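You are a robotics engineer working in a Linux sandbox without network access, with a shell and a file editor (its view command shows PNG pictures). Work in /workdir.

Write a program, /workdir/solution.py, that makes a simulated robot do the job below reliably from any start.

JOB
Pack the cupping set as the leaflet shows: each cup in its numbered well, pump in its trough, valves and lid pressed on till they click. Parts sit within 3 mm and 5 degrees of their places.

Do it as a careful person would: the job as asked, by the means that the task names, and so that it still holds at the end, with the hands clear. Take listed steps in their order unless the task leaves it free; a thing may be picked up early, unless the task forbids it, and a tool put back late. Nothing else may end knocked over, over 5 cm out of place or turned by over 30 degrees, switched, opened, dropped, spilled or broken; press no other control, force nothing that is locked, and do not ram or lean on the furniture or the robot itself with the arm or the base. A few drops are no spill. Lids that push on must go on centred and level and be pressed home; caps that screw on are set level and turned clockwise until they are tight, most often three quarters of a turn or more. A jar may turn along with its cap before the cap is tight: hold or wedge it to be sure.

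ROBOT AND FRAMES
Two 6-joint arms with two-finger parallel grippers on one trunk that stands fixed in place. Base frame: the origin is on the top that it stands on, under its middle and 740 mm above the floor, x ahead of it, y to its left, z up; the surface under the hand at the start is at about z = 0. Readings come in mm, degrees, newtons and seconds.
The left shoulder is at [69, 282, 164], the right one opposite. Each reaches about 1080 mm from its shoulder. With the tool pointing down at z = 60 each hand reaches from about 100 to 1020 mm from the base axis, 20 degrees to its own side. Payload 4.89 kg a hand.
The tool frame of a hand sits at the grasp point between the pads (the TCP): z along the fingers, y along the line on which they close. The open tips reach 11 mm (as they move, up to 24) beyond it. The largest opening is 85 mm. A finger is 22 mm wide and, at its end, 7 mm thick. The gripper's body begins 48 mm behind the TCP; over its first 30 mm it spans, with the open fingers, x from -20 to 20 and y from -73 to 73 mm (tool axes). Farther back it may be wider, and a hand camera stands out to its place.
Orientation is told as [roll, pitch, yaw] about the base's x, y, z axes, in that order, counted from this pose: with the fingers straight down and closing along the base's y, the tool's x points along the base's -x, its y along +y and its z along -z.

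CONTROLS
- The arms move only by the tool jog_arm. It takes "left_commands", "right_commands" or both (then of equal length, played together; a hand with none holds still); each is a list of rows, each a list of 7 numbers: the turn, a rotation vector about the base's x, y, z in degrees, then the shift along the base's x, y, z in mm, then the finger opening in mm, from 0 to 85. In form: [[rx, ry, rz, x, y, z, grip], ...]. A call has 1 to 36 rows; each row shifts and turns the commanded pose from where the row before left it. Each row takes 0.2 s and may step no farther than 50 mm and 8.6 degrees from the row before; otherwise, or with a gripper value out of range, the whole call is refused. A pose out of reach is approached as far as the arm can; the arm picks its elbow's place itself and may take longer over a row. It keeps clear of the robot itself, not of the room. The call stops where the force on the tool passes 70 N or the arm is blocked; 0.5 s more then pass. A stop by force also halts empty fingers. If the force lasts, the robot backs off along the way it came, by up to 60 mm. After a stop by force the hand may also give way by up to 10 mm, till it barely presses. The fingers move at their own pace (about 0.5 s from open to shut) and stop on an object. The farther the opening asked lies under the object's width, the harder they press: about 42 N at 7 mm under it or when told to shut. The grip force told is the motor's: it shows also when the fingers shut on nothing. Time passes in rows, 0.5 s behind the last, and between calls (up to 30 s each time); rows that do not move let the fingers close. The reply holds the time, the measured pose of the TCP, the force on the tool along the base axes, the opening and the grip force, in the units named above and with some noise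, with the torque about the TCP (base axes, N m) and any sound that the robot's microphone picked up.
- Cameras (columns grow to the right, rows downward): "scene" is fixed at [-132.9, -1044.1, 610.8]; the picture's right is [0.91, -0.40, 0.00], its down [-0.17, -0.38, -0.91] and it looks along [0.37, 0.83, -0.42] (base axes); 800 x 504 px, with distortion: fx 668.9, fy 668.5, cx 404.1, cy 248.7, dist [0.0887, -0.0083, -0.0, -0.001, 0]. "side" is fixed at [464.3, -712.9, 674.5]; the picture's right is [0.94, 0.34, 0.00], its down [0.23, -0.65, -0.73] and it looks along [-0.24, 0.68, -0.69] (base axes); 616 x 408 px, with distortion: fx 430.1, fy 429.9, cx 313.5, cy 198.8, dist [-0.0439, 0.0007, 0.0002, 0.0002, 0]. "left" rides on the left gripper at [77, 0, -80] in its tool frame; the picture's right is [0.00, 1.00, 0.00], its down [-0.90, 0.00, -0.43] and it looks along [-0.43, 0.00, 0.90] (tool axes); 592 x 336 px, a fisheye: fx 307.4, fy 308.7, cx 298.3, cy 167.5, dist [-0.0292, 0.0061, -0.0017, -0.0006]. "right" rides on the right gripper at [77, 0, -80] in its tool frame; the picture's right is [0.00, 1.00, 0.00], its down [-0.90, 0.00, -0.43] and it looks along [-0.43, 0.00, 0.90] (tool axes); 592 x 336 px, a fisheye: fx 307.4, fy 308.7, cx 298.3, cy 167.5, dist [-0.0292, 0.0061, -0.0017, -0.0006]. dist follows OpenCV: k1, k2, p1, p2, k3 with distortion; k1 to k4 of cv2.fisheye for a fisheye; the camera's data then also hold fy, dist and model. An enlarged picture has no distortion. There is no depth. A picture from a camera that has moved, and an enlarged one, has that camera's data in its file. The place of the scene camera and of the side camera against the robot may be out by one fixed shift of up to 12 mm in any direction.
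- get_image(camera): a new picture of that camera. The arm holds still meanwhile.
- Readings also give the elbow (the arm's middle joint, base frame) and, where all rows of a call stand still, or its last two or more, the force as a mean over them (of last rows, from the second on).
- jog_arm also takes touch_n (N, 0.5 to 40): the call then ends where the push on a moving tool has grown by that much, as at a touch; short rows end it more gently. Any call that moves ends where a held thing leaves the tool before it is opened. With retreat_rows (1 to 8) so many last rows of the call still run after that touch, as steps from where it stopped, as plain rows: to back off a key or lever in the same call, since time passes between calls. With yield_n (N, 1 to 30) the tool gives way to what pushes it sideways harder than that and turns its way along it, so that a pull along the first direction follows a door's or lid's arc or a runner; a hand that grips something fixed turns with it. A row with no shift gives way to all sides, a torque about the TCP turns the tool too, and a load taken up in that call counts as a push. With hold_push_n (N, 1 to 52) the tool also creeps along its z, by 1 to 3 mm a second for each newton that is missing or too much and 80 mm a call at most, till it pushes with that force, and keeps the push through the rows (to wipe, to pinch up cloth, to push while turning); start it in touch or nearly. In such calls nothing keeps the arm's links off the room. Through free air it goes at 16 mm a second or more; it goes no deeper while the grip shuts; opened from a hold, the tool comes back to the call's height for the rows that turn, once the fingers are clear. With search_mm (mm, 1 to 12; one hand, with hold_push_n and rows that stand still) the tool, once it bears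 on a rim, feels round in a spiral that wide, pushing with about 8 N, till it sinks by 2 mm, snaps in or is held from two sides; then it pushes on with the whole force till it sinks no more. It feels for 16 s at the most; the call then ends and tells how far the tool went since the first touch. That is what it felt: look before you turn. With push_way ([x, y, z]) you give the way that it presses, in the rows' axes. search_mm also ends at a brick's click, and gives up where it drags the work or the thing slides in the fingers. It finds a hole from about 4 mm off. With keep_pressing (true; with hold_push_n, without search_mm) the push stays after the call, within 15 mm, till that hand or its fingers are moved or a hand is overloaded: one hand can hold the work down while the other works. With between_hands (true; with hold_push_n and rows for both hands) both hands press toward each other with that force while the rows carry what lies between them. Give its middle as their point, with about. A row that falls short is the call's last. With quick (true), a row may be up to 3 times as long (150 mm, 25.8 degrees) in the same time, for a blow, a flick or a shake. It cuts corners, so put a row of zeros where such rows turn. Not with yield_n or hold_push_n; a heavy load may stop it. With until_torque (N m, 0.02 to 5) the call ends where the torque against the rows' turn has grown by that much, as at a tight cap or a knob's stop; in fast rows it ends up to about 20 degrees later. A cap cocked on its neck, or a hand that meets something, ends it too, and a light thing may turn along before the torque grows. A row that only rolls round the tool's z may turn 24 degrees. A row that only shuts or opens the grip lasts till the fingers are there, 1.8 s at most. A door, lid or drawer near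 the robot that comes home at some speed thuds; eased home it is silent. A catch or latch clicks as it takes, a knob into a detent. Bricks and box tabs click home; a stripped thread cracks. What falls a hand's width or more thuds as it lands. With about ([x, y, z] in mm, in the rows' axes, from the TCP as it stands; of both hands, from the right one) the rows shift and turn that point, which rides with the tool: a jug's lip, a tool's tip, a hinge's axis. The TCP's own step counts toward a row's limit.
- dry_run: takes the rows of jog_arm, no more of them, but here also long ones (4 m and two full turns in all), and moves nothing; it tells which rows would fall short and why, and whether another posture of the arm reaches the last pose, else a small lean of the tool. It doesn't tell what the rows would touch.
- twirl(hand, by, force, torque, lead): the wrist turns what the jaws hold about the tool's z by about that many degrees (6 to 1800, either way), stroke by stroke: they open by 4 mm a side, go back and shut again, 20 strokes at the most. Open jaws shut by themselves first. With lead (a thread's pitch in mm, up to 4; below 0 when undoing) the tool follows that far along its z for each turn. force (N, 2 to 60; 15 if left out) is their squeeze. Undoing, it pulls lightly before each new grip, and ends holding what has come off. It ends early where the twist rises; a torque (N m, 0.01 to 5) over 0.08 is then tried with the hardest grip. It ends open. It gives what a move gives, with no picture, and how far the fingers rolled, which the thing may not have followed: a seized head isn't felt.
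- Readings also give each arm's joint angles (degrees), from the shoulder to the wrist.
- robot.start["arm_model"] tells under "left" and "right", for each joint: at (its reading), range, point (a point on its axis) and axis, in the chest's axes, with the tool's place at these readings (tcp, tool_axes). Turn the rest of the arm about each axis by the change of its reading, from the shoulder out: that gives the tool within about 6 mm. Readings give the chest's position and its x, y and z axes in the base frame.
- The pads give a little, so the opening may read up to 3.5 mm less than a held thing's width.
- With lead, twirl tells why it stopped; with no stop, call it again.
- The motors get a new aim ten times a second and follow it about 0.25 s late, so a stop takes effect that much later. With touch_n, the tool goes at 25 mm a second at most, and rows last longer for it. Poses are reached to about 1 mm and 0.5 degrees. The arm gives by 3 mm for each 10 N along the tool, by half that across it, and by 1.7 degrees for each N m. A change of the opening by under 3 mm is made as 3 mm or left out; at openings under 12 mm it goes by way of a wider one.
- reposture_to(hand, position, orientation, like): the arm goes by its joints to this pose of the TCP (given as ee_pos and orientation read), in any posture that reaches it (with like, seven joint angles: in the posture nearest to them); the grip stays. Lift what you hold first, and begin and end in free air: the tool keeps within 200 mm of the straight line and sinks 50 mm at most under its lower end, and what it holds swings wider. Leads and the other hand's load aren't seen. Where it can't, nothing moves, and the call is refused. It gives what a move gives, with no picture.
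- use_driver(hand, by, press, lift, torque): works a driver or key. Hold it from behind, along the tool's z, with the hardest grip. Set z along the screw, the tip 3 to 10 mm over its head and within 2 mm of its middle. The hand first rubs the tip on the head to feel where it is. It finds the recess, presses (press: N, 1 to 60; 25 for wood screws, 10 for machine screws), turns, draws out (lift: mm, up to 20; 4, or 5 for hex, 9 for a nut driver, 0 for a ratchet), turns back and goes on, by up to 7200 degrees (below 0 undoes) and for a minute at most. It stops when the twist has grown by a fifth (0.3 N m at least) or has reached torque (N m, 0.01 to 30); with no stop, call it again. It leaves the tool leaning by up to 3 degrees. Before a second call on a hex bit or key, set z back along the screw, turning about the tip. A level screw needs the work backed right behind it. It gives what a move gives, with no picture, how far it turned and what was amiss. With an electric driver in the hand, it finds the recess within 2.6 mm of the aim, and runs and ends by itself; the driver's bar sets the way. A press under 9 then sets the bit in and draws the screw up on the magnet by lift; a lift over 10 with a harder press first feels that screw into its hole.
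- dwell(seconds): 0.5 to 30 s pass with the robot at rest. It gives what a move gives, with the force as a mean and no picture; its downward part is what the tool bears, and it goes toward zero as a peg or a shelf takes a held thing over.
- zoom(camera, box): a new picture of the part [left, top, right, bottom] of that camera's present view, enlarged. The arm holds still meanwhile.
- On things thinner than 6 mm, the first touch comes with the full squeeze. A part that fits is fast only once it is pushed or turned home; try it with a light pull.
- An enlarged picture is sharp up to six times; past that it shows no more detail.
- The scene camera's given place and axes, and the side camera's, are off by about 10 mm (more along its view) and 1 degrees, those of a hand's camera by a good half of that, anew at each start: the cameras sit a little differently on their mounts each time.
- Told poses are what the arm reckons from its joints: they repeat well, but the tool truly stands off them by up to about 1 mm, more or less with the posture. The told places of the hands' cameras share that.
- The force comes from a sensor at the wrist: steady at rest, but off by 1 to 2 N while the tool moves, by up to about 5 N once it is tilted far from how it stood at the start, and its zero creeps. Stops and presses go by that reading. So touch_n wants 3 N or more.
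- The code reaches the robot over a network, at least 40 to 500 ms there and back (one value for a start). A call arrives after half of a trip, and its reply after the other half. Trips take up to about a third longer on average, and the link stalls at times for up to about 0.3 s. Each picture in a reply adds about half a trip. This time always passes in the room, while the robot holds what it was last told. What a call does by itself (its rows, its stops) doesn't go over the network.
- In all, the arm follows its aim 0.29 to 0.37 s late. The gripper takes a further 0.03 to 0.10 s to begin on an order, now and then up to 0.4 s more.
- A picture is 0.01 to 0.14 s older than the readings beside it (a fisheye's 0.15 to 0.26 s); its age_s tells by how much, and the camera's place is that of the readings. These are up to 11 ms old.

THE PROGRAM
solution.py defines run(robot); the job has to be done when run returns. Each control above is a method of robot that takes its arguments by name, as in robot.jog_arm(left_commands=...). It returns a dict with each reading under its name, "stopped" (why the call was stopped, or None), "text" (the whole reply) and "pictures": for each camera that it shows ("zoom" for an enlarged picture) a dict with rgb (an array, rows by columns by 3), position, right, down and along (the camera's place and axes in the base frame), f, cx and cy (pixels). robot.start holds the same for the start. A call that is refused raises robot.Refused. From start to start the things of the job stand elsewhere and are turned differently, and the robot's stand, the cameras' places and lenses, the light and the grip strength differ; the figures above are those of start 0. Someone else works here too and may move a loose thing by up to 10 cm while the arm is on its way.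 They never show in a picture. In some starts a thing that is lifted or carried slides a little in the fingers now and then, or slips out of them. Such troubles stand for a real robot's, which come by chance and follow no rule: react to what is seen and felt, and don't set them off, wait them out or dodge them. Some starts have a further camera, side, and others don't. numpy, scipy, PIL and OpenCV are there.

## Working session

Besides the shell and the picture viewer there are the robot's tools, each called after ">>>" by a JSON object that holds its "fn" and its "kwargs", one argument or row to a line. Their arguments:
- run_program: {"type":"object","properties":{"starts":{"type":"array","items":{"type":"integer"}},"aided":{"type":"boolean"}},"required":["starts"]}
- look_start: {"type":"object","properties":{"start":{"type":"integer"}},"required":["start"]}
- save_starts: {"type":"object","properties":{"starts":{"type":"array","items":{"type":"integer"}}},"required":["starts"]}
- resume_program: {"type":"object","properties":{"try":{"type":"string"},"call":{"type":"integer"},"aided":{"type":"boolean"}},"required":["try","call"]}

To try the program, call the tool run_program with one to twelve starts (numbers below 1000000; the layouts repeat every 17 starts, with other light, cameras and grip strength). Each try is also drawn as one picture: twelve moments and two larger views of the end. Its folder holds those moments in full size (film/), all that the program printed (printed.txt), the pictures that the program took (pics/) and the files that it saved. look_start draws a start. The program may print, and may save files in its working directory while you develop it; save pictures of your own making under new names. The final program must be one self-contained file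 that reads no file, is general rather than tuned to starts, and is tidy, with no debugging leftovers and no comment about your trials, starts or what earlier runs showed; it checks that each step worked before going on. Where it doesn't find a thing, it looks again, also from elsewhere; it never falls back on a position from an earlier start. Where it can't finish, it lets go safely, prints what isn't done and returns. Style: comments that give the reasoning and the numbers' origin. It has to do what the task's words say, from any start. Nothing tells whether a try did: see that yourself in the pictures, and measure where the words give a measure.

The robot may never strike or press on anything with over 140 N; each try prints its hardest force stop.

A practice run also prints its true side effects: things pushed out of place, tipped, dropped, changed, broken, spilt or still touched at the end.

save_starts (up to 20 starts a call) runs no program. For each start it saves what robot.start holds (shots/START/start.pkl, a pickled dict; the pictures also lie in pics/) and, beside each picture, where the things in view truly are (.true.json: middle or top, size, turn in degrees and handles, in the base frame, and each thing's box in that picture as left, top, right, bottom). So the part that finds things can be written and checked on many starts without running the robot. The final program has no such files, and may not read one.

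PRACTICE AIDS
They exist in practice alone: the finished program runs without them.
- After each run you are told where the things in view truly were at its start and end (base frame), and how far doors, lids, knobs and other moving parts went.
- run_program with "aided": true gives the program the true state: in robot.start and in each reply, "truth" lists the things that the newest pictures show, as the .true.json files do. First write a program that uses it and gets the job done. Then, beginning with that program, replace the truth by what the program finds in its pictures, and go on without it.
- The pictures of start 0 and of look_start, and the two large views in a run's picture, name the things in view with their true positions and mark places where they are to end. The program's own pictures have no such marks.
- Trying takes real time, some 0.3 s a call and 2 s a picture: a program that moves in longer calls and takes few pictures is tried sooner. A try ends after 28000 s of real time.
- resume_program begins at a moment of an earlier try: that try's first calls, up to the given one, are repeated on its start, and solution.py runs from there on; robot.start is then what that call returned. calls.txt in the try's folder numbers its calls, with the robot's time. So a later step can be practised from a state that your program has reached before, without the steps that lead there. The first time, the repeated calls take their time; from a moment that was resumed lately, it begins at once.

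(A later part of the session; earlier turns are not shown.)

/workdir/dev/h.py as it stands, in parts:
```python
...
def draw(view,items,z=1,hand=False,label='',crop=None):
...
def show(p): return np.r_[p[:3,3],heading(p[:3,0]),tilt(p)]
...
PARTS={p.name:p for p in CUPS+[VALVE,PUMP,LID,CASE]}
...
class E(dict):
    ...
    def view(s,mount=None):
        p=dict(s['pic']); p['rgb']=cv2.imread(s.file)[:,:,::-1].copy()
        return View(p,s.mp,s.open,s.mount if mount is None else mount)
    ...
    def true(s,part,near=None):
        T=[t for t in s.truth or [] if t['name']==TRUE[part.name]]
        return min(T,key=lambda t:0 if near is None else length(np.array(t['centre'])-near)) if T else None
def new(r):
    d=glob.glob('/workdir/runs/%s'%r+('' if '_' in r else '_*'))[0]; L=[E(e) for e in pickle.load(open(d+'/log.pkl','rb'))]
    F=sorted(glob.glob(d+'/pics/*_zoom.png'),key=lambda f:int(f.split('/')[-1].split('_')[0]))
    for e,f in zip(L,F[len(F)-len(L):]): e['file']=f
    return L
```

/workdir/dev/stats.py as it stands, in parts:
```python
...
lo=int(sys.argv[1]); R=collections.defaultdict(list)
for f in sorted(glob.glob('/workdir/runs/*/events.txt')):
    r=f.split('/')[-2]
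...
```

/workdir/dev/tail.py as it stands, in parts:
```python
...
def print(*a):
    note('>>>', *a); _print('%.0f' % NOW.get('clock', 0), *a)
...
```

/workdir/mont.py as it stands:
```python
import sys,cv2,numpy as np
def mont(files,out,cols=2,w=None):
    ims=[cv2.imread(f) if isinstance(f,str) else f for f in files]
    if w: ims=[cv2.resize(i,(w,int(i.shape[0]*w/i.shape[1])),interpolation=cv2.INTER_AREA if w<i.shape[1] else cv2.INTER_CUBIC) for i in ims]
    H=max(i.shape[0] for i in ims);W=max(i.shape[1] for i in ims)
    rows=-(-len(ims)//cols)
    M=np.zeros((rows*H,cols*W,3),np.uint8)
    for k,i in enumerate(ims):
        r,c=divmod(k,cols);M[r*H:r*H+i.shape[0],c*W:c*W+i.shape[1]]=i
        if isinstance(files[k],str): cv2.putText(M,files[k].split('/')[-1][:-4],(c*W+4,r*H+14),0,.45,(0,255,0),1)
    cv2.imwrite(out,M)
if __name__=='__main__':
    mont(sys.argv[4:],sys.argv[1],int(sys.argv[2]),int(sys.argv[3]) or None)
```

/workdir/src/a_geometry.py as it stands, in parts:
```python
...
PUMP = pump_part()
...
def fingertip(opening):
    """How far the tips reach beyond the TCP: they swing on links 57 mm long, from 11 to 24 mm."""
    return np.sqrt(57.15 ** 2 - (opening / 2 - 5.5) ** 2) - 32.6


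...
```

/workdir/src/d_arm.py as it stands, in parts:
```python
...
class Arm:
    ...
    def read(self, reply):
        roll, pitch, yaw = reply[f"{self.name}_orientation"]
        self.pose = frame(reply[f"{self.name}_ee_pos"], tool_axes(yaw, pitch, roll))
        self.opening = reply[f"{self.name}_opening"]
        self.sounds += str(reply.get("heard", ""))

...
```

```bash
cd /workdir && cat src/a_geometry.py
```

```text
"""Packs the cupping set: five cups, five valves, the pump and the lid.

Everything is found with the hand cameras, by fitting the outlines of the parts to the edges
in the pictures. Lengths are in mm, angles in degrees, poses are 4 x 4 matrices.
"""
import contextlib
import copy
import functools
import itertools
from collections import namedtuple

import cv2
import numpy as np
from scipy.optimize import least_squares
from scipy.spatial import ConvexHull
from scipy.spatial.transform import Rotation

UP = np.array([0.0, 0.0, 1.0])
DOWN = np.diag([-1.0, 1.0, -1.0])  # the tool's axes at orientation [0, 0, 0]


# ---------------------------------------------------------------- poses

def turn(vector):
    return Rotation.from_rotvec(vector, degrees=True).as_matrix()


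def turn_vector(matrix):
    return Rotation.from_matrix(matrix[:3, :3]).as_rotvec(degrees=True)


def frame(place=(0, 0, 0), axes=np.eye(3)):
    pose = np.eye(4)
    pose[:3, :3], pose[:3, 3] = axes, place
    return pose


def level(place, yaw=0.0):
    return frame(place, turn(UP * yaw))


def tool_axes(yaw, pitch=0.0, roll=0.0):
    return Rotation.from_euler("xyz", [roll, pitch, yaw], degrees=True).as_matrix() @ DOWN


def inverse(pose):
    return frame(-pose[:3, :3].T @ pose[:3, 3], pose[:3, :3].T)


def apply(pose, points):
    return np.asarray(points, float) @ pose[:3, :3].T + pose[:3, 3]


def shifted(pose, shift):
    return frame(pose[:3, 3] + shift, pose[:3, :3])


def nudged(pose, step, axes=np.eye(3)):
    """The pose shifted by step[:3] and turned on the spot by step[3:], both in the given axes."""
    return frame(pose[:3, 3] + axes @ step[:3], turn(axes @ step[3:]) @ pose[:3, :3])


def wrapped(angle):
    return (angle + 180) % 360 - 180


def heading(vector):
    return np.degrees(np.arctan2(vector[1], vector[0]))


def tilt(pose):
    return np.degrees(np.arccos(np.clip(pose[2, 2], -1, 1)))


def length(vector):
    return float(np.linalg.norm(vector))


def unit(vectors):
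    return vectors / np.maximum(np.linalg.norm(vectors, axis=-1, keepdims=True), 1e-9)


def first(entry):
    return entry[0]


def best(results):
    """Of results that begin with their support, the one that the pictures bear out most."""
    return max(results, key=first)


# ---------------------------------------------------------------- shapes

def circle(count):
    angles = np.arange(count) * 2 * np.pi / count
    return np.column_stack([np.cos(angles), np.sin(angles), np.zeros(count)])


def lathe(profile, count=40):
    """Points of a round body about z, from its profile of (radius, height)."""
    return np.vstack([circle(count) * radius + UP * z for radius, z in profile])


def block(xs, ys, zs, rounding=0.0):
    """Points of a box between the given bounds, with rounded edges."""
    inner = [(low + rounding, high - rounding) for low, high in (xs, ys, zs)]
    corners = np.array(list(itertools.product(*inner)))
    if not rounding:
        return corners
    octant = unit(np.array([v for v in itertools.product(range(4), repeat=3) if sum(v) == 3]))
    return np.vstack([c + rounding * octant * np.sign(c - corners.mean(0)) for c in corners])


def walls(x, y, thickness, height):
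    """Four boxes that stand just inside a rectangle with these half sides."""
    return [block(sorted((side * x, side * (x - thickness))), (-y, y), (0, height)) for side in (-1, 1)] + [
        block((-x, x), sorted((side * y, side * (y - thickness))), (0, height)) for side in (-1, 1)]


SEE_THROUGH = ("glass", "clear")


class Solid:
    """A convex piece of a part. Its tint names the colour by which its outline shows."""

    def __init__(self, points, tint=None):
        self.points, self.tint = np.asarray(points, float), tint
        self.low, self.high = self.points.min(0), self.points.max(0)
        self.planes = np.unique(ConvexHull(self.points).equations.round(4), axis=0)

    def entry(self, eye, points):
        """Where the rays from the eye enter the solid: 1 is at the points, inf is a miss."""
        height = self.planes[:, :3] @ eye + self.planes[:, 3]
        rate = (points - eye) @ self.planes[:, :3].T
        crossing = -height / np.where(np.abs(rate) < 1e-9, 1e-9, rate)
        enters = np.where(rate < 0, crossing, -np.inf).max(1)
        leaves = np.where(rate >= 0, crossing, np.inf).min(1)
        return np.where((enters < leaves) & (leaves > 0), enters, np.inf)

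    def gap(self, points):
        """A lower bound of the points' distances from the solid."""
        return (points @ self.planes[:, :3].T + self.planes[:, 3]).max(1)

    def outline(self, pixels):
        """Evenly spaced points on the silhouette, and its outward normals in the picture."""
        order = cv2.convexHull(pixels.astype(np.float32), returnPoints=False)[:, 0]
        following = np.roll(order, -1)
        sides = pixels[following] - pixels[order]
        sizes = np.maximum(np.linalg.norm(sides, axis=1), 1e-6)
        ends = np.cumsum(sizes)
        count = int(np.clip(ends[-1] / 7, 12, 110))
        along = (np.arange(count) + 0.5) * ends[-1] / count
        side = np.searchsorted(ends, along)
        share = ((ends[side] - along) / sizes[side])[:, None]
        points = self.points[order[side]] * share + self.points[following[side]] * (1 - share)
        normals = unit(sides[side, ::-1] * [1, -1])
        outward = np.sign(((pixels[order[side]] - pixels[order].mean(0)) * normals).sum(1))
        return points, normals * outward[:, None]


class Part:
    """A thing made of convex solids. It is spotted by those of its tint, and gripped across its width."""

    def __init__(self, name, solids, tint, width=0.0):
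        self.name, self.solids, self.tint, self.width = name, solids, tint, width
        self.points = np.vstack([solid.points for solid in solids])
        self.middle = (self.points.min(0) + self.points.max(0)) / 2
        self.radius = np.linalg.norm(self.points - self.middle, axis=1).max()

    def edges(self, view, pose):
        """The edges that a view should show: (points in the part's frame, normals, tint)."""
        eye = apply(inverse(pose), view.eye)
        found = []
        for solid in self.solids:
            if solid.tint is None:
                continue
            points, normals = solid.outline(view.project(apply(pose, solid.points)))
            shown = view.shows(apply(pose, points))
            for other in self.solids:
                if other is solid:
                    continue
                if other.tint == solid.tint or solid.tint in SEE_THROUGH:
                    shown &= np.isinf(other.entry(eye, points))  # no clear edge against the other
                elif other.tint not in SEE_THROUGH:
                    shown &= other.entry(eye, points) > 0.995
            found.append((points[shown], normals[shown], solid.tint))
        return found


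# The sizes below were measured on the set itself.
TRAY_FLOOR = 4.0     # the trays' floors above the table
WELL_FLOOR = 6.0     # these four are heights above the case's foot
TROUGH_FLOOR = 17.0
INSERT_TOP = 26.0
LIP_TOP = 34.0
LIP_INSIDE = (124.0, 74.0)
WELLS = [(-88, 36, 30), (-19, 36, 27), (44, 36, 24), (99, 36, 21), (99, -36, 18)]  # x, y, radius
TROUGH = [(-115.2, -69.5), (-96.2, -69.5), (-96.2, -55.5), (52.8, -55.5),
          (52.8, -24.5), (-96.2, -24.5), (-96.2, -10.5), (-115.2, -10.5)]
CUP_HEIGHT = 64.0
VALVE_SEAT = 56.0    # a valve's foot above its cup's foot, once it has clicked
VALVE_HEIGHT = 22.0
PUMP_SEAT = (-31.5, -40.0, 31.0)  # the middle of the pump's axis in the case's frame
PUMP_BALANCE = -7.0  # the heavy handle draws its centre of mass this far back
LID_HEIGHT = 95.0


def cup_part(number):
    """A cup stands on a ring 1 mm narrower than its well; its frame is at the middle of its foot."""
    radius = WELLS[number - 1][2] - 2.0
    ring = lathe([(radius + 0.4, 0), (radius + 1, 0.8), (radius + 1, 4.3), (radius + 0.3, 5)])
    dome = [((radius - 0.4) * np.cos(a), 40 + 16.3 * np.sin(a)) for a in np.radians([0, 23, 45, 68, 80])]
    nipple = lathe([(4.4, 56), (4.4, 61), (3, CUP_HEIGHT)], 24)
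    solids = [Solid(ring, "glass"), Solid(lathe([(radius - 0.4, 3)] + dome), "clear"), Solid(nipple, "plain")]
    return Part(f"cup {number}", solids, "glass", width=2 * radius)


def pump_part():
    """The pump lies along its x, with the nozzle ahead; its frame is at the middle of its axis."""
    def along_x(profile):
        return lathe(profile, 32)[:, [2, 0, 1]]
    return Part("pump", [Solid(block((-82, -66), (-28, 28), (-14, 14), 3), "red"),
                         Solid(along_x([(3.5, -66), (3.5, -40)])),
                         Solid(along_x([(12, -40), (14, -38), (14, 58), (12, 62)]), "plain"),
                         Solid(along_x([(14.2, 30), (14.2, 50)]), "teal"),
                         Solid(along_x([(8.5, 62), (8.5, 81), (7.5, 82)]), "red")], "red", width=28)


CUPS = [cup_part(number) for number in range(1, 6)]
VALVE = Part("valve", [Solid(lathe([(7.45, 0), (7.45, 13), (6.45, 14)]), "yellow"),
                       Solid(lathe([(2.5, 14), (2.5, 18)], 16), "yellow"),
                       Solid(lathe([(3.2, 18), (4, 19), (4, 21), (3.2, VALVE_HEIGHT)], 24), "yellow")],
             "yellow", width=15)
ROUND = CUPS + [VALVE]
PUMP = pump_part()
LID = Part("lid", [Solid(block((-47.5, 47.5), (-7.5, 7.5), (80, LID_HEIGHT), 3.3), "teal"),
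                   Solid(block((-47.5, -35.5), (-7.5, 7.5), (64, 83), 3), "teal"),
                   Solid(block((35.5, 47.5), (-7.5, 7.5), (64, 83), 3), "teal"),
                   Solid(block((-128, 128), (-78, 78), (0, 64.5), 3.5), "glass"),
                   Solid(block((-130, 130), (-80, 80), (0, 5)), "glass")], "teal", width=16)
TRAY = Part("tray", [Solid(block((-134, 134), (-149, 149), (0, 12)), "black")], "black")
RIM = Part("rim", [Solid(points) for points in walls(134, 149, 7, 12)], None)  # the tray as an obstacle


class Case(Part):
    """The case shows best by the edges of its white insert: the lip, the wells and the trough."""

    def __init__(self):
        (x, y), (end, near), far = LIP_INSIDE, TROUGH[3], TROUGH[4][1]
        insert = [block((-x, x), (-y, y), (0, TROUGH_FLOOR)), block((end, x), (-y, y), (0, INSERT_TOP)),
                  block((-x, x), (-y, near), (0, INSERT_TOP)), block((-x, x), (far, y), (0, INSERT_TOP))]
        lip = [Solid(points, "teal") for points in walls(130, 80, 6, LIP_TOP)]
        super().__init__("case", lip + [Solid(points) for points in insert], "teal")

    @staticmethod
    def polygon(corners):
        """Points along a counter-clockwise polygon, short of its corners, and outward normals."""
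        points, normals = [], []
        for a, b in zip(np.array(corners, float), np.roll(corners, -1, axis=0)):
            way, size = unit(b - a), length(b - a)
            for t in np.linspace(3, size - 3, max(2, int(size / 4.5))):
                points.append([*(a + t * way), INSERT_TOP])
                normals.append([way[1], -way[0], 0])
        return np.array(points), np.array(normals)

    def edges(self, view, pose):
        eye = apply(inverse(pose), view.eye)
        x, y = LIP_INSIDE
        lip, outward = self.polygon([(-x, -y), (x, -y), (x, y), (-x, y)])
        lip[((eye - lip) * outward).sum(1) > 0, 2] = LIP_TOP  # seen from outside, it hides its foot
        trough, away = self.polygon(TROUGH)
        rims = np.vstack([circle(40) * r + [x, y, INSERT_TOP] for x, y, r in WELLS])
        found = []
        for points, dark, tint in ((lip, outward, "white"), (trough, -away, "hollow"),
                                   (rims, -np.tile(circle(40), (len(WELLS), 1)), "hollow")):
            shown = view.shows(apply(pose, points + dark))
            if tint == "hollow":  # a wall seen almost edge on blurs its rim with its foot
                slope = ((eye - points) * dark).sum(1) / (eye[2] - INSERT_TOP)
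                shown &= (slope < 0.02) | (slope > 0.12)
            here = view.project(apply(pose, points))
            tangents = view.project(apply(pose, points + 0.1 * np.cross(UP, dark))) - here
            normals = unit(tangents[:, ::-1] * [1, -1])
            side = view.project(apply(pose, points + 0.1 * dark)) - here
            normals *= np.sign((side * normals).sum(1))[:, None]
            found.append((points[shown], normals[shown], tint))
        return found


CASE = Case()
Thing = namedtuple("Thing", "part pose")


def middle_of(thing):
    return apply(thing.pose, thing.part.middle)


def is_lying(thing):
    return thing.part in ROUND and tilt(thing.pose) > 45


def lying(part, yaw, slant=93):
    """A round part on its side, with its middle over the origin, its top towards yaw and its x down."""
    axes = turn(UP * yaw) @ turn([0, slant, 0])
    return frame([*-(axes @ part.middle)[:2], -(part.points @ axes[2]).min()], axes)


def gap(points, things, enough=10.0):
    """The least gap between the points and the things, as far as it is under enough."""
    least = enough
    for part, pose in things:
        local = apply(inverse(pose), points)
        for solid in part.solids:
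            near = ((local > solid.low - least) & (local < solid.high + least)).all(1)
            least = solid.gap(local[near]).min(initial=least)
            if least < 0:
                return least
    return least


# ---------------------------------------------------------------- the gripper

def fingertip(opening):
    """How far the tips reach beyond the TCP: they swing on links 57 mm long, from 11 to 24 mm."""
    return np.sqrt(57.15 ** 2 - (opening / 2 - 5.5) ** 2) - 32.6


def finger_points(opening):
    """The corners of the pads and of the links behind them, in the tool's frame."""
    half, tip = opening / 2, fingertip(opening)
    swing = np.radians(40.4) - np.arcsin((half - 5.5) / 57.15)
    elbow = (37.5 + 31.5 * np.cos(swing) + 4.1 * np.sin(swing),
             -83.5 + 31.5 * np.sin(swing) - 4.1 * np.cos(swing))
    pad = [(11, half, tip), (11, half + 7, tip), (11, half + 12, tip - 22),
           (11, half, tip - 38), (11, half + 14, tip - 38)]
    links = [(13.5, half + 1, tip - 38), (13.5, half + 14, tip - 34), (13.5, half + 31, tip - 48),
             (13.5, *elbow), (20, half + 1, tip - 50), (20, 7, -75), (20, 37, -90)]
    return [np.array([(sx * x, sy * y, z) for x, y, z in piece for sx in (-1, 1)])
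            for piece in (pad, links) for sy in (-1, 1)]


def palm_points():
    return [block((-30, 30), (-40, 40), (-90, -58)), lathe([(45, -90), (45, -240)], 12)]


CAMERA_POINTS = block((40, 100), (-25, 25), (-110, -68))
HAND_BULK = np.vstack(palm_points() + [CAMERA_POINTS])
WRIST = 242.0  # from the TCP back to the wrist's centre, by the arm's model
WRIST_BULK = block((-100, 100), (-100, 100), (-WRIST - 100, -WRIST + 100), 100)


@functools.cache
def hand_cloud(opening):
    """Points all over the skin of the hand and of its camera, for judging clearances."""
    cloud = []
    for corners in finger_points(opening) + palm_points() + [CAMERA_POINTS]:
        pitch = 4 if corners[:, 2].max() > -50 else 9
        ticks = [np.linspace(low, high, int((high - low) / pitch) + 2)
                 for low, high in zip(corners.min(0), corners.max(0))]
        grid = np.array(list(itertools.product(*ticks)))
        planes = Solid(corners).planes
        heights = grid @ planes[:, :3].T + planes[:, 3]
        height = heights.max(1)
        on_skin = grid - height[:, None] * planes[heights.argmax(1), :3]
        cloud += [corners, on_skin[(height < 0.1) & (height > -0.8 * pitch)]]
    return np.vstack(cloud)


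def clearance(tool, opening, things):
    return gap(apply(tool, hand_cloud(opening)), things)


def intrusion(tool):
    """How far hand and wrist reach past where the leaflet may be: from x = 490 on, it leans away at
    54 degrees, up to a height of 290."""
    x, _, z = apply(tool, np.vstack([HAND_BULK, WRIST_BULK])).T
    return (x - 490 - z / np.tan(np.radians(54)))[z < 290].max(initial=-np.inf)
```

```bash
cd /workdir && cat src/d_arm.py; cat dev/h.py dev/pumponly.py; ls runs | tail -8; ls runs/035_start18
```

```text
# ---------------------------------------------------------------- the arms

LEAFLET_LEEWAY = 25.0  # intrusion() errs on the safe side by at least this much


class Mishap(Exception):
    """A step went wrong in a way that another try may mend."""


class NoRoom(Mishap):
    """This arm cannot get at something; the other one might."""


class Arm:
    """One arm. pose is the tool as measured, aim as commanded; load is in the tool's frame."""

    NEAREST = 250.0  # with the wrist nearer to its own foot than this, the arm meets itself

    def __init__(self, robot, name):
        self.robot, self.name = robot, name
        self.side = 1 if name == "left" else -1
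        self.foot = np.array([60.0, 420.0 * self.side])
        self.ready = frame((400, 250 * self.side, 330), DOWN)  # well inside the range of every joint
        self.lens = robot.start["pictures"][name]
        self.mount = np.zeros(6)
        self.load, self.sounds = None, ""
        self.read(robot.start)
        self.aim, self.grip = self.pose, 85.0

    def read(self, reply):
        roll, pitch, yaw = reply[f"{self.name}_orientation"]
        self.pose = frame(reply[f"{self.name}_ee_pos"], tool_axes(yaw, pitch, roll))
        self.opening = reply[f"{self.name}_opening"]
        self.sounds += str(reply.get("heard", ""))

    def carried(self):
        return [Thing(self.load.part, self.pose @ self.load.pose)] if self.load else []

    def handling(self):
        return handling_of(self.load.part, inverse(self.load.pose))

    def look(self, target=None, size=np.inf):
        """An enlarged picture that reaches size mm around the target, or of all that is ahead."""
        extent = np.array(self.lens["rgb"].shape[1::-1])
        middle, half = extent / 2, extent.min() / 2
        if target is not None:
            ray = apply(inverse(self.pose @ nudged(CAMERA, self.mount)), target)
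            angle = np.arctan2(length(ray[:2]), ray[2])  # a fisheye spreads angles evenly
            half = min(half, self.lens["f"] * size / length(ray))
            middle = [self.lens["cx"], self.lens["cy"]] + self.lens["f"] * angle * unit(ray[:2])
            middle = np.clip(middle, half, extent - half)
        box = [int(round(edge)) for edge in (*(middle - half), *(middle + half))]
        picture = self.robot.zoom(camera=self.name, box=box)["pictures"]["zoom"]
        return View(picture, self.pose[:3, 3], self.opening, self.mount)

    # ---- paths

    def outward(self, pose):
        """From the arm's foot to its wrist, seen from above."""
        return apply(pose, [0, 0, -WRIST])[:2] - self.foot

    def bearing(self, pose):
        """The heading of the arm's plane; the wrist stands 133 mm beside it."""
        out = self.outward(pose)
        return heading(out) + self.side * np.degrees(np.arcsin(min(1, 133 / length(out))))

    def wrist_height(self, pose):
        """Of the wrist's lower joint: the next one is 100 mm from the centre, and sinks as the tool points out."""
        fingers = turn(-UP * self.bearing(pose)) @ pose[:3, 2]
        return apply(pose, [0, 0, -WRIST])[2] - 100 * max(0, unit(fingers[[0, 2]])[0])

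    def twist(self, pose):
        """The tool's yaw, counted within the last joint's one turn, and its lean at that yaw."""
        quaternion = Rotation.from_matrix(pose[:3, :3] @ DOWN).as_quat()
        yaw, middle = np.degrees(2 * np.arctan2(quaternion[2], quaternion[3])), self.bearing(pose)
        return middle + wrapped(yaw - middle), turn_vector(turn(-UP * yaw) @ pose[:3, :3] @ DOWN)

    def route(self, start, goal, step, swing):
        """Poses along a straight line that bends round the arm's foot, at most step and swing apart."""
        (yaw, lean), (end_yaw, end_lean) = self.twist(start), self.twist(goal)
        ring = min(300, length(self.outward(start)), length(self.outward(goal)))

        def pose_at(t):
            axes = turn(UP * (yaw + t * (end_yaw - yaw))) @ turn(lean + t * (end_lean - lean)) @ DOWN
            pose = frame(start[:3, 3] + t * (goal - start)[:3, 3], axes)
            out = self.outward(pose)
            return shifted(pose, np.r_[unit(out) * max(0, ring - length(out)), 0])

        shares = np.linspace(0, 1, 31)
        shifts = np.linalg.norm(np.diff([pose_at(t)[:3, 3] for t in shares], axis=0), axis=1)
        turns = (abs(end_yaw - yaw) + length(end_lean - lean)) / len(shifts)
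        effort = np.r_[0, np.cumsum(np.maximum(shifts / step, turns / swing) + 1e-9)]
        marks = np.linspace(0, effort[-1], int(effort[-1]) + 2)[1:]
        return [pose_at(t) for t in np.interp(marks, effort, shares)]

    def rows(self, goals, step=45.0, swing=8.0):
        """The rows that lead through the goals. The robot rounds them to a tenth, so this does too."""
        pose, rows = self.aim, []
        for goal in goals:
            for way in self.route(pose, goal, step, swing):
                row = np.round(np.r_[turn_vector(way @ inverse(pose)), (way - pose)[:3, 3]], 1)
                pose = nudged(pose, np.roll(row, 3))
                rows.append([*row.tolist(), self.grip])
        return rows

    def reaches(self, *goals):
        """A move that falls short may stray anywhere, so every long one is asked about first."""
        legs = zip((self.aim, *goals), goals)
        deepest = max(intrusion(pose) for start, goal in legs for pose in self.route(start, goal, 60, 15))
        if deepest > max(LEAFLET_LEEWAY, intrusion(self.aim)):
            return False
        rows = self.rows(goals, step=120, swing=25)
        try:
            return "every row is in reach" in self.robot.dry_run(**{f"{self.name}_commands": rows})["text"]
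        except self.robot.Refused:
            return False

    # ---- moves

    def still(self, count):
        return [[0.0] * 6 + [self.grip]] * count

    def jog(self, rows, **options):
        """Plays the rows; returns whether a touch ended them. Any other stop is a mishap."""
        for chunk in (rows[i:i + 36] for i in range(0, len(rows), 36)):
            reply = self.robot.jog_arm(**{f"{self.name}_commands": chunk}, **options)
            self.read(reply)
            for row in chunk:
                self.aim = nudged(self.aim, np.roll(row[:6], 3))
            astray = length((self.aim - self.pose)[:3, 3]) > 12 and "hold_push_n" not in options
            if reply["stopped"] or astray:
                self.aim = self.pose
            if self.load and self.opening < self.handling().span - 4.5:
                name, self.load = self.load.part.name, None
                raise Mishap(f"the {name} left the fingers")
            if reply["stopped"] and "touch_n" in options:
                return True
            if reply["stopped"] or astray:
                raise Mishap(reply["stopped"] or f"the {self.name} arm fell short")
        return False

    def move(self, *goals, step=45.0):
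        """Two still rows let the arm, which lags by a third of a second, arrive before a picture."""
        self.jog(self.rows(goals, step) + self.still(2))

    def travel(self, goal, grip=None):
        """A move through free air, if need be by way of the ready pose."""
        for goals in ([goal], [self.ready, goal]):
            if self.reaches(*goals):
                self.grip = self.grip if grip is None else float(grip)
                return self.move(*goals)
        raise NoRoom(f"the {self.name} arm finds no way")

    def rise_to(self, height):
        if self.aim[2, 3] < height - 1:
            self.move(shifted(self.aim, UP * (height - self.aim[2, 3])), step=30)

    def feel_to(self, goal, step=15.0):
        """Moves slowly; returns whether it met something. 5 N is well over the sensor's 2 N of error."""
        start, way = self.aim, unit((goal - self.aim)[:3, 3])
        touched = self.jog(self.rows([goal], step), touch_n=5)
        if touched:  # the robot then aims at the point of the line that the tool has come to
            self.aim = frame(start[:3, 3] + way * (way @ (self.pose - start)[:3, 3]), goal[:3, :3])
        return touched

        self.grip = float(opening)
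        self.jog(self.still(4))

    def settle(self, goal, point, leeway):
        """Brings a point of the tool's frame over its place at the goal to within 0.4 mm.

        The joints stick by up to 0.8 mm and 0.5 degrees, so small corrections alone do nothing.
        Each try backs off and comes in the same way, last of all straight down.
        """
        aim = goal
        for _ in range(5):
            above = shifted(aim, UP * 8)
            self.move(nudged(above, np.array([3, -3, 0, 0, 0, 1.5])), above, above, aim, step=6)
            slant = turn_vector(goal @ inverse(self.pose))
            error = apply(goal, point) - apply(self.pose, point)
            if length(error[:2]) < 0.4 and length(slant) < leeway:
                return
            pivot = frame(point)
            aim = nudged(aim @ pivot, 0.8 * np.r_[error, slant]) @ inverse(pivot)

    def press(self, forces):
        """Pushes straight down, harder each time, until a catch snaps; then lifts off."""
        for force in forces:
            self.jog(self.still(8), hold_push_n=force, push_way=[0, 0, -1])
            if self.clicked():
                break
        # The arm gives by 0.37 mm for each newton, and its aim has crept that far beyond the tool.
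        self.aim = shifted(self.pose, -UP * 0.37 * force)
        self.read(self.robot.jog_arm(**{f"{self.name}_commands": self.rows([shifted(self.pose, UP * 12)], 12)
                                        + self.still(2)}))
        self.aim = self.pose

    def clicked(self):
        return "snap" in self.sounds or "click" in self.sounds
"""offline helpers"""
import sys,pickle,glob,time
sys.path.insert(0,'/workdir')
from mont import mont
for f in sorted(glob.glob('/workdir/src/[a-c]_*.py')): exec(compile(open(f).read(),f,'exec'))
np.set_printoptions(suppress=True,precision=2,linewidth=170)
M0={'right':np.array([0.03,-2.5,-7.83,-0.11,1.03,-0.51]),'left':np.array([2.71,8.43,-8.61,-0.05,0.33,-0.02])}
M0={k:np.r_[v[:3],CAMERA[:3,:3]@v[3:]] for k,v in M0.items()}
def old(r): return pickle.load(open(glob.glob('/workdir/runs/%s_*/log.pkl'%r)[0],'rb'))
def V(e,m=None): return View(e['pic'],e['mp'],e['open'],M0[e['hand']] if m is None else m)
COL={'black':(0,0,255),'white':(0,0,255),'hollow':(0,128,255),'plain':(255,0,255),'red':(0,255,0),'yellow':(255,0,0),'teal':(0,255,255),'glass':(0,200,0),'clear':(0,220,220)}
def draw(view,items,z=1,hand=False,label='',crop=None):
    im=cv2.resize(view.rgb[:,:,::-1].copy(),None,fx=z,fy=z,interpolation=cv2.INTER_CUBIC)
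    P=lambda u:tuple(int(round(x)) for x in ((u+.5)*z-.5)*16)
    for part,pose in items:
        for pts,n,t in part.edges(view,pose):
            for u in view.project(apply(pose,pts)): cv2.circle(im,P(u),14,COL[t],-1,cv2.LINE_AA,4)
    if hand:
        for _,s in view.blockers[:6]:
            u=view.project(apply(view.tool,s.points)); h=cv2.convexHull(np.clip(u*z,-3e3,3e3).astype('i')); cv2.polylines(im,[h],True,(0,0,255),1)
    if crop:
        part,pose=items[0]; m=apply(pose,part.middle); u=view.project(m)*z; r=crop*view.scale(m)*z
        im=cv2.getRectSubPix(im,(int(2*r),int(2*r)),tuple(map(float,u))); im=cv2.resize(im,(592,592),interpolation=cv2.INTER_CUBIC)
    cv2.putText(im,label,(4,20),0,.6,(0,255,0),2)
    return im
def show(p): return np.r_[p[:3,3],heading(p[:3,0]),tilt(p)]
FLAT=[5,5,.01,.01,.01,3]
for f in sorted(glob.glob('/workdir/src/[d-f]_*.py')): exec(compile(open(f).read(),f,'exec'))
PARTS={p.name:p for p in CUPS+[VALVE,PUMP,LID,CASE]}
TRUE={'cup 1': 'largest suction cup', 'cup 2': 'large suction cup', 'cup 3': 'middle suction cup', 'cup 4': 'small suction cup', 'cup 5': 'smallest suction cup','valve': 'yellow valve', 'pump': 'hand suction pump', 'lid': 'cupping case lid', 'case': 'cupping case'}
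class E(dict):
    __getattr__=dict.get
    def view(s,mount=None):
        p=dict(s['pic']); p['rgb']=cv2.imread(s.file)[:,:,::-1].copy()
        return View(p,s.mp,s.open,s.mount if mount is None else mount)
    def contents(s): return [Thing(p,s.case@q) for n,p,q in (sum(STEPS,[])[:s.packed] if isinstance(s.packed,int) else [x for x in sum(STEPS,[]) if x.name in s.packed])]
    def true(s,part,near=None):
        T=[t for t in s.truth or [] if t['name']==TRUE[part.name]]
        return min(T,key=lambda t:0 if near is None else length(np.array(t['centre'])-near)) if T else None
def new(r):
    d=glob.glob('/workdir/runs/%s'%r+('' if '_' in r else '_*'))[0]; L=[E(e) for e in pickle.load(open(d+'/log.pkl','rb'))]
    F=sorted(glob.glob(d+'/pics/*_zoom.png'),key=lambda f:int(f.split('/')[-1].split('_')[0]))
    for e,f in zip(L,F[len(F)-len(L):]): e['file']=f
    return L
STEPS[:] = STEPS[2:3] + [[]][:0]
_sc = Packer.see_case
def see_case(self, view):
    STEPS[0:0] = [[], []]
    try: return _sc(self, view)
    finally: del STEPS[:2]
Packer.see_case = see_case
033_start18
033_start27
033_start31
033_start33
034_start18
034_start36
035_start18
035_start36
calls.txt
events.txt
film
film.png
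log.pkl
pics
printed.txt
solution.py
```

```bash
cd /workdir && cat src/b_vision.py; cat > dev/t20.py <<'E'
exec(open('/workdir/dev/h.py').read())
ims=[]
for r in ('035_start18','035_start36'):
    e=new(r)[-1]; v=e.view(); print(e.tag,e.load, e.true(PUMP))
    part,held=e.load if not isinstance(e.load[0],str) else (PARTS[e.load[0]],e.load[1])
    exp=v.tool@held
    print(show(exp))
    ims.append(draw(v,[(PUMP,exp)],hand=True))
cv2.imwrite('/workdir/view/a.png',np.hstack(ims))
E
python3 dev/t20.py
```

```text
# ---------------------------------------------------------------- pictures

# The hand cameras as told: at [77, 0, -80] in the tool's frame, tipped towards the fingers.
CAMERA = frame([77, 0, -80], np.array([[0, 1, 0], [-0.9029, 0, -0.4298], [-0.4298, 0, 0.9029]]).T)

# For each tint: the mix of red, green and blue that falls at its outline, the blur in pixels, and
# the least slope per pixel that stands out from the grain.
TINTS = {"white": ((1, 0, 0), 1.0, 3.0), "hollow": ((1, 0, 0), 1.0, 2.0),
         "plain": ((0.4, 0.4, 0.2), 1.0, 1.5), "red": ((1, -0.7, -0.3), 1.3, 2.0),
         "yellow": ((0.6, 0.4, -1), 1.3, 1.5), "teal": ((-1, 0.6, 0.4), 1.3, 1.2),
         "glass": ((-1, 0.6, 0.4), 1.8, 0.55), "clear": ((0.4, 0.4, 0.2), 1.0, 1.2),
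         "black": ((-0.4, -0.4, -0.2), 1.5, 3.0)}
EITHER_WAY = ("plain", "clear")  # these may be darker or brighter than what lies behind them


def sample(image, pixels):
    """Bilinear values of an image at an array of pixel places of shape (rows, columns, 2)."""
    return cv2.remap(image, pixels.astype(np.float32), None, cv2.INTER_LINEAR)


class View:
    """An enlarged picture from a hand's camera, with the place that it was taken from."""

    def __init__(self, picture, tcp, opening, mount):
        axes = np.column_stack([picture[key] for key in ("right", "down", "along")])
        self.tool = frame(tcp, axes @ CAMERA[:3, :3].T)  # finer than the orientation reading
        self.focal, self.centre = picture["f"], np.array([picture["cx"], picture["cy"]])
        hand = finger_points(opening) + palm_points()
        self.blockers = [(inverse(self.tool), Solid(points)) for points in hand]
        self.place_camera(mount)
        self.rgb = picture["rgb"]
        self.size = np.array(self.rgb.shape[1::-1])
        self.maps = {}
        # The table and the insert are near grey, so the brighter dull pixels show the colour cast.
        few = cv2.resize(self.rgb, (64, 64), interpolation=cv2.INTER_AREA).reshape(-1, 3) + 1.0
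        dull = few[(few.min(1) > 0.7 * few.max(1)) & (few.max(1) < 250)]
        bright = dull[dull[:, 1] >= np.percentile(dull[:, 1], 70)] if len(dull) else np.ones((1, 3))
        self.gains = 1 / np.median(bright / bright.mean(1, keepdims=True), axis=0)

    def place_camera(self, mount):
        """mount: how far the camera truly sits from its told place, as a step in the tool's axes."""
        self.camera = self.tool @ nudged(CAMERA, mount)
        self.eye = self.camera[:3, 3]

    def project(self, points, camera=None):
        camera = self.camera if camera is None else camera
        local = (np.asarray(points) - camera[:3, 3]) @ camera[:3, :3]
        return self.focal * local[..., :2] / np.maximum(local[..., 2:], 1.0) + self.centre

    def on_plane(self, pixel, height):
        ray = self.camera[:3, :3] @ [*(pixel - self.centre), self.focal]
        return self.eye + ray * (height - self.eye[2]) / ray[2]

    def scale(self, point):
        """Pixels for each mm at that point."""
        return self.focal / max(1.0, (point - self.eye) @ self.camera[:3, 2])

    def past(self, things):
        """The same view, knowing that these things hide what is behind them; flat glass does not."""
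        view = copy.copy(self)
        view.blockers = self.blockers + [(inverse(pose), solid) for part, pose in things
                                         for solid in part.solids if solid.tint != "glass"]
        return view

    def shows(self, points):
        """Which of the points lie in the picture and are not hidden."""
        pixels = self.project(points)
        shown = ((pixels > 5) & (pixels < self.size - 6)).all(1)
        for back, solid in self.blockers:
            shown[shown] = solid.entry(apply(back, self.eye), apply(back, points[shown])) > 1
        return shown

    def share_shown(self, thing):
        return np.mean([self.shows(apply(thing.pose, solid.points)).mean() for solid in thing.part.solids])

    def colour(self, tint, blur=0.0):
        """How much more of the tint each pixel has than a middle grey."""
        mix, least_blur, _ = TINTS[tint]
        image = self.rgb.astype(np.float32) @ (self.gains * mix).astype(np.float32) - 128 * sum(mix)
        return cv2.GaussianBlur(image, (0, 0), max(blur, least_blur))

    def share_in(self, pixels, hues, saturation):
        """The share of the pixels whose hue lies in that range, in degrees, and is that strong at least."""
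        raw = sample(self.rgb, pixels[None])
        colours = raw * self.gains
        colours = np.where(raw > 250, colours.max(2, keepdims=True), colours)  # what is clipped has no cast
        hue, strength, _ = cv2.cvtColor(colours.astype(np.float32), cv2.COLOR_RGB2HSV)[0].T
        return np.mean((hue > hues[0]) & (hue < hues[1]) & (strength > saturation))

    def slopes(self, tint, blur=0.0):
        """The tint's gradient, in units of the least slope that counts as an edge."""
        _, least_blur, least_slope = TINTS[tint]
        blur = max(round(blur), least_blur)
        if (tint, blur) not in self.maps:
            image = self.colour(tint, blur) * np.float32(blur / least_blur / least_slope / 8)
            self.maps[tint, blur] = np.dstack([cv2.Sobel(image, -1, 1, 0), cv2.Sobel(image, -1, 0, 1)])
        return self.maps[tint, blur]

    def agreement(self, pixels, normals, tint, blur):
        """From 0 to 1: how well the picture has edges at the pixels, across those normals."""
        slopes = sample(self.slopes(tint, blur), pixels)
        fall = -(slopes * normals.astype(np.float32)).sum(-1)
        fall = np.abs(fall) if tint in EITHER_WAY else np.maximum(fall, 0)
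        strength = np.hypot(slopes[..., 0], slopes[..., 1]) + 1e-6
        return (fall / strength) ** 4 * strength / (strength + 2)

    def nearest_edges(self, pixels, normals, tint, reach):
        """The edges within reach along the normals, and which of the pixels have one."""
        steps = np.linspace(-reach - 1, reach + 1, 41)
        slopes = sample(self.slopes(tint), pixels[:, None] + steps[:, None] * normals[:, None])
        fall = -(slopes * normals[:, None]).sum(-1)
        fall = np.abs(fall) if tint in EITHER_WAY else fall
        before, here, after = fall[:, :-2], fall[:, 1:-1], fall[:, 2:]
        square = here > 0.8 * np.hypot(slopes[:, 1:-1, 0], slopes[:, 1:-1, 1])
        peak = (here > before) & (here >= after) & (here > 1) & square
        merit = peak * np.sqrt(np.abs(here)) * (1 - 0.6 * (steps[1:-1] / (reach + 1)) ** 2)
        chosen = (np.arange(len(pixels)), merit.argmax(1))
        bend = np.minimum(before - 2 * here + after, -1e-6)[chosen]
        between = np.clip(0.5 * (before - after)[chosen] / bend, -1, 1)
        offsets = steps[1:-1][chosen[1]] + between * (steps[1] - steps[0])
        return pixels + offsets[:, None] * normals, peak[chosen]


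def slide(view, part, pose, reach):
    """Slides the part's outline over the picture, by up to reach mm, to where it fits best."""
    middle = apply(pose, part.middle)
    scale = view.scale(middle)
    spacing = max(2.0, reach * scale / 14)
    steps = np.arange(-14, 15) * spacing
    steps = steps[np.abs(steps) <= reach * scale + 1]
    shifts = np.array(list(itertools.product(steps, steps)))
    total, count = np.zeros(len(shifts)), 0
    for points, normals, tint in part.edges(view, pose):
        if len(points):
            pixels = view.project(apply(pose, points[::2])) + shifts[:, None]
            total += view.agreement(pixels, normals[::2], tint, 0.7 * spacing).sum(1)
            count += pixels.shape[1]
    target = view.on_plane(view.project(middle) + shifts[total.argmax()], middle[2])
    return total.max() / max(count, 10), shifted(pose, target - middle)


def match(view, part, pose, reach):
    """Pairs the part's edge points with the picture's: (points, normals, pixels), and how many
    points were looked for."""
    pairs, wanted = [(np.zeros((0, 3)), np.zeros((0, 2)), np.zeros((0, 2)))], 0
    for points, normals, tint in part.edges(view, pose):
        if len(points):
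            pixels, found = view.nearest_edges(view.project(apply(pose, points)), normals, tint, reach)
            pairs.append((points[found], normals[found], pixels[found]))
            wanted += len(points)
    return [np.vstack(column) for column in zip(*pairs)], wanted


def misses(view, pose, pairs, camera=None):
    points, normals, pixels = pairs
    return ((view.project(apply(pose, points), camera) - pixels) * normals).sum(1)


def fit(views, part, expected, spread, guess=None, axes=np.eye(3), reach=2.5):
    """Refines a pose until the outline lies on the edges of the views.

    spread holds how far the pose may be from the expected one (shift and turn in the given axes);
    reach, how far the guess may be off. Returns the share of the outline borne out, and the pose.
    """
    pivot = frame(part.middle)
    start = expected @ pivot
    step = np.zeros(6)
    if guess is not None:
        step = np.r_[axes.T @ ((guess @ pivot) - start)[:3, 3], axes.T @ turn_vector(guess @ inverse(expected))]

    def posed(step):
        return nudged(start, step, axes) @ inverse(pivot)

    for share in (1, 1, 0.6, 0.6, 0.4, 0.3, 0.3):
        normal = np.diag(1 / np.square(spread, dtype=float))
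        pull = -normal @ step
        borne_out = wanted = 0
        for view in views:
            scale = view.scale(apply(posed(step), part.middle))
            grain = max(0.6, 0.15 * scale)  # edges are good to about 0.6 pixel, the sizes to 0.15 mm
            window = max(3 * grain, share * reach * scale)
            pairs, count = match(view, part, posed(step), window)
            miss = misses(view, posed(step), pairs)
            rates = np.column_stack([misses(view, posed(step + 0.01 * e), pairs) - miss
                                     for e in np.eye(6)]) / 0.01
            # Neighbouring points err alike, so a view counts as no more than 40 of them.
            weights = 40 / max(40, len(miss)) / grain ** 2 / (1 + (3 * miss / window) ** 2) ** 2
            normal += rates.T @ (rates * weights[:, None])
            pull -= rates.T @ (weights * miss)
            borne_out += np.sum(np.abs(miss) < 2 * grain)
            wanted += count
        step += np.linalg.solve(normal, pull)
    return borne_out / max(wanted, 12), posed(step)
pack/insert ('pump', array([[ -0.67,   0.  ,   0.74, -10.08],
       [ -0.  ,   1.  ,  -0.  ,   0.  ],
       [ -0.74,   0.  ,  -0.67,  12.82],
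       [  0.  ,   0.  ,   0.  ,   1.  ]])) {'name': 'hand suction pump', 'centre': [214.0, 78.0, 206.0], 'size': [164.0, 56.0, 28.0], 'yaw': -30.0, 'tilt': 47, 'foot_top_z': [139.0, 273.0]}
[210.91  78.74 209.35 -30.38   0.67]
pack/insert ('pump', array([[-0.84, -0.  ,  0.55, -3.32],
       [-0.  ,  1.  ,  0.  ,  0.  ],
       [-0.55,  0.  , -0.84, 20.  ],
       [ 0.  ,  0.  ,  0.  ,  1.  ]])) {'name': 'hand suction pump', 'centre': [309.0, 82.0, 203.0], 'size': [164.0, 56.0, 28.0], 'yaw': 22.0, 'tilt': 55, 'foot_top_z': [124.0, 282.0]}
[305.25  80.7  209.54  21.51   0.  ]
```

View /workdir/view/a.png

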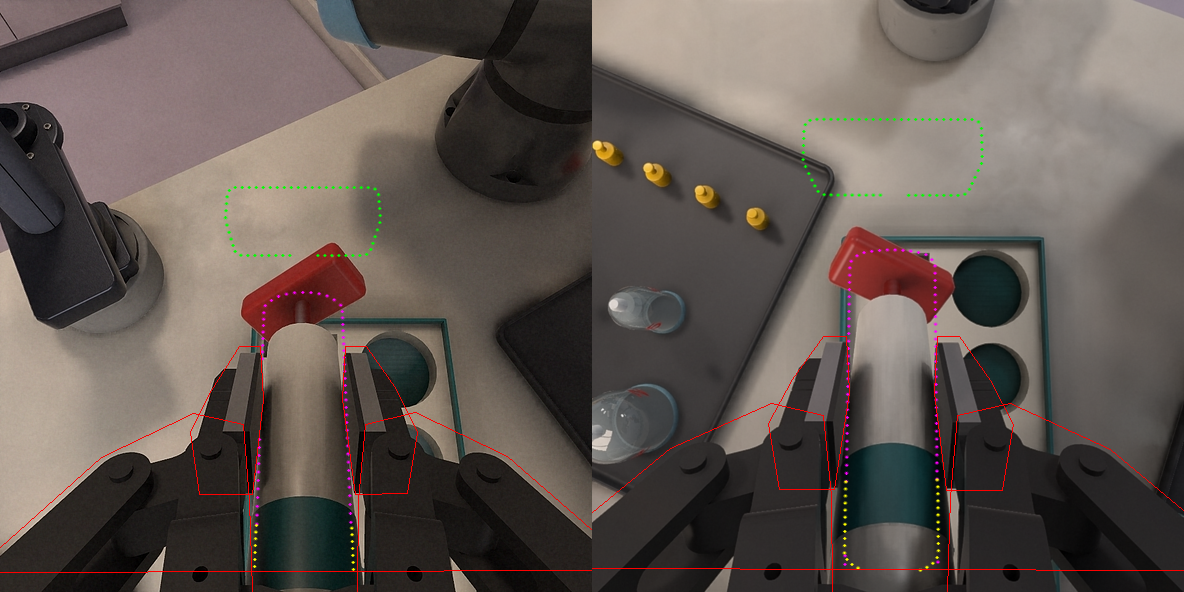

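```bash
cd /workdir && grep -H "grasp pump" runs/0[123]*/events.txt | sed 's#runs/##;s#/events.txt##' | awk '{print $1,$8,$9,$10,$11,$12}' | tail -70 | column -c 200; grep -c "" /dev/null; grep -H "pump has shifted" runs/0[123]*/events.txt | cut -c1-60
```

```text
0
runs/027_start35/events.txt: 637.3 >>> Setback: the pump has
runs/031_start18/events.txt:1564.9 >>> Setback: the pump has
runs/033_start18/events.txt: 739.0 >>> Setback: the pump has
runs/035_start18/events.txt: 173.1 >>> Setback: the pump has
runs/035_start36/events.txt: 139.7 >>> Setback: the pump hasbash: column: command not found
```

```bash
cd /workdir && cat > dev/t21.py <<'E'
exec(open('/workdir/dev/h.py').read())
import os
rows=[]
for d in sorted(glob.glob('/workdir/runs/0*_start*')):
    if not os.path.exists(d+'/log.pkl'): continue
    try: L=[E(e) for e in pickle.load(open(d+'/log.pkl','rb'))]
    except Exception as ex: continue
    prev=None
    for e in L:
        ld=e.load
        nm=ld[0] if ld and isinstance(ld[0],str) else None
        if nm=='pump' and prev!='pump':
            H=ld[1]; s=np.arange(-60,60,.25); P=H[:3,3]+s[:,None]*H[:3,0]
            ok=(np.abs(P[:,0])<11)&(P[:,2]<fingertip(28))&(P[:,2]>fingertip(28)-38)
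            t=e.true(PUMP)
            rows.append((round(s[ok].mean(),1),os.path.basename(d),e.hand,'contact %.1f..%.1f'%(s[ok].min(),s[ok].max()),'pitch %.0f'%np.degrees(np.arcsin(H[2,0])),'fwd %d'%np.sign(H[0,0]),'roll %.0f'%np.degrees(np.arcsin(H[1,2])),'tilt',t and t.get('tilt'),e.tag))
        prev=nm
for r in sorted(rows,key=lambda r:r[0]): print(*r)
E
python3 dev/t21.py; grep -n "PUMP_BALANCE" -r dev/*.py src/*.py | head
```

```text
-23.4 032_start2 left contact -34.5..-12.2 pitch -12 fwd -1 roll 0 tilt 179 pack/insert
-15.4 028_start36 left contact -22.8..-8.0 pitch 40 fwd 1 roll 5 tilt 0 pack/insert
-10.0 022_start29 left contact -20.5..0.5 pitch -25 fwd -1 roll 0 tilt 0 pack/insert
-8.5 022_start26 left contact -18.2..1.2 pitch -25 fwd -1 roll -0 tilt 0 pack/insert
-7.8 029_start9 left contact -18.2..2.8 pitch -25 fwd -1 roll 0 tilt 1 pack/insert
-7.4 028_start32 left contact -18.5..3.8 pitch -12 fwd -1 roll 0 tilt 0 pack/insert
-7.4 031_start18 left contact -18.2..3.5 pitch 0 fwd -1 roll -0 tilt 0 pack/insert
-7.4 033_start14 left contact -18.5..3.8 pitch -12 fwd -1 roll 0 tilt 0 pack/insert
-7.4 033_start18 left contact -18.2..3.5 pitch -0 fwd -1 roll 0 tilt 1 pack/insert
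-7.4 033_start31 left contact -18.5..3.8 pitch -12 fwd 1 roll -0 tilt 0 pack/insert
-7.2 034_start36 right contact -18.2..3.8 pitch 12 fwd -1 roll -10 tilt 1 pack/insert
-7.1 022_start27 left contact -18.0..3.8 pitch -0 fwd 1 roll -0 tilt 0 pack/insert
-7.1 028_start32 left contact -18.0..3.8 pitch 0 fwd 1 roll 0 tilt 4 pack/insert
-7.1 032_start31 right contact -18.0..3.8 pitch 0 fwd 1 roll -0 tilt 180 pack/insert
-7.1 032_start31 right contact -18.0..3.8 pitch -0 fwd 1 roll 0 tilt 180 pack/insert
-7.1 032_start5 left contact -18.0..3.8 pitch 0 fwd -1 roll -0 tilt 179 pack/insert
-7.1 033_start10 left contact -18.0..3.8 pitch -0 fwd 1 roll -0 tilt 0 pack/insert
-6.9 027_start30 left contact -14.2..0.5 pitch -40 fwd -1 roll -0 tilt 1 pack/insert
-6.9 027_start34 left contact -16.2..2.5 pitch 33 fwd 1 roll 0 tilt 0 pack/insert
-6.9 032_start31 left contact -17.8..4.0 pitch -0 fwd 1 roll 0 tilt 180 pack/insert
-6.9 032_start31 left contact -17.8..4.0 pitch 0 fwd 1 roll 0 tilt 180 pack/insert
-6.9 032_start31 right contact -17.8..4.0 pitch -0 fwd 1 roll 0 tilt 180 pack/insert
-6.9 032_start31 right contact -17.8..4.0 pitch 0 fwd -1 roll -0 tilt 179 pack/insert
-6.9 033_start27 left contact -17.8..4.0 pitch -0 fwd 1 roll 0 tilt 0 pack/insert
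-6.8 022_start28 left contact -15.2..1.8 pitch -33 fwd -1 roll 0 tilt 0 pack/insert
-6.8 027_start46 left contact -17.0..3.5 pitch -25 fwd -1 roll 0 tilt 1 pack/insert
-6.8 028_start34 left contact -15.5..2.0 pitch 33 fwd 1 roll -0 tilt 0 pack/insert
-6.8 031_start12 left contact -17.0..3.5 pitch -25 fwd -1 roll 0 tilt 1 pack/insert
-6.8 035_start18 left contact -14.8..1.2 pitch -48 fwd -1 roll -0 tilt 47 pack/insert
-6.6 027_start35 left contact -17.5..4.2 pitch 0 fwd 1 roll 0 tilt 1 pack/insert
-6.6 028_start20 left contact -17.8..4.5 pitch 12 fwd 1 roll -0 tilt 0 pack/insert
-6.6 032_start31 left contact -17.5..4.2 pitch -0 fwd 1 roll 0 tilt 180 pack/insert
-6.5 022_start19 left contact -13.8..0.8 pitch -25 fwd 1 roll -5 tilt 0 pack/insert
-6.5 022_start7 left contact -14.8..1.8 pitch 25 fwd -1 roll -5 tilt 1 pack/insert
-6.4 032_start31 left contact -17.2..4.5 pitch 0 fwd 1 roll 0 tilt 180 pack/insert
-6.2 022_start23 left contact -15.0..2.5 pitch 33 fwd 1 roll -0 tilt 0 pack/insert
-5.9 032_start31 left contact -16.8..5.0 pitch 0 fwd 1 roll -0 tilt 180 pack/insert
-5.6 032_start31 left contact -16.5..5.2 pitch 0 fwd 1 roll -0 tilt 180 pack/insert
-5.1 022_start21 left contact -16.2..6.0 pitch 12 fwd 1 roll 0 tilt 0 pack/insert
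-4.6 023_start20 left contact -15.8..6.5 pitch 12 fwd -1 roll 0 tilt 0 pack/insert
-4.5 021_start0 left contact -12.8..3.8 pitch 33 fwd 1 roll -0 tilt 0 pack/insert
-4.2 021_start7 left contact -12.0..3.5 pitch 25 fwd -1 roll -5 tilt 1 pack/insert
0.4 021_start3 left contact -10.8..11.5 pitch 12 fwd -1 roll 0 tilt 1 pack/insert
1.0 033_start33 left contact -9.2..11.2 pitch -25 fwd -1 roll -0 tilt 0 pack/insert
1.0 035_start36 left contact -7.0..9.0 pitch -33 fwd -1 roll 0 tilt 55 pack/insert
1.1 027_start32 left contact -9.8..12.0 pitch 0 fwd -1 roll 0 tilt 0 pack/insert
1.1 032_start9 left contact -10.0..12.2 pitch -12 fwd -1 roll -0 tilt 0 pack/insert
1.9 027_start33 left contact -8.2..12.0 pitch -25 fwd -1 roll 0 tilt 0 pack/insert
7.9 031_start18 left contact 7.0..8.8 pitch -40 fwd -1 roll -0 tilt 39 pack/insert
8.4 032_start31 left contact 3.8..13.0 pitch -33 fwd -1 roll 15 tilt 140 pack/insert
8.6 027_start36 left contact -1.8..19.0 pitch -25 fwd -1 roll -0 tilt 15 pack/insert
9.4 031_start7 left contact 2.2..16.5 pitch -48 fwd -1 roll -0 tilt 0 pack/insert
16.8 033_start18 left contact 13.0..20.5 pitch -33 fwd -1 roll -15 tilt 59 pack/insert
19.4 027_start35 left contact 17.5..21.2 pitch -33 fwd -1 roll -15 tilt 42 pack/insert
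30.6 021_start1 left contact 22.5..38.8 pitch -40 fwd -1 roll 0 tilt 43 pack/insert
src/a_geometry.py:204:PUMP_BALANCE = -7.0  # the heavy handle draws its centre of mass this far back
src/e_grips.py:73:        yield cost, rolled @ tips + [PUMP_BALANCE + along - borne, 0, 0], rolled @ axes
```

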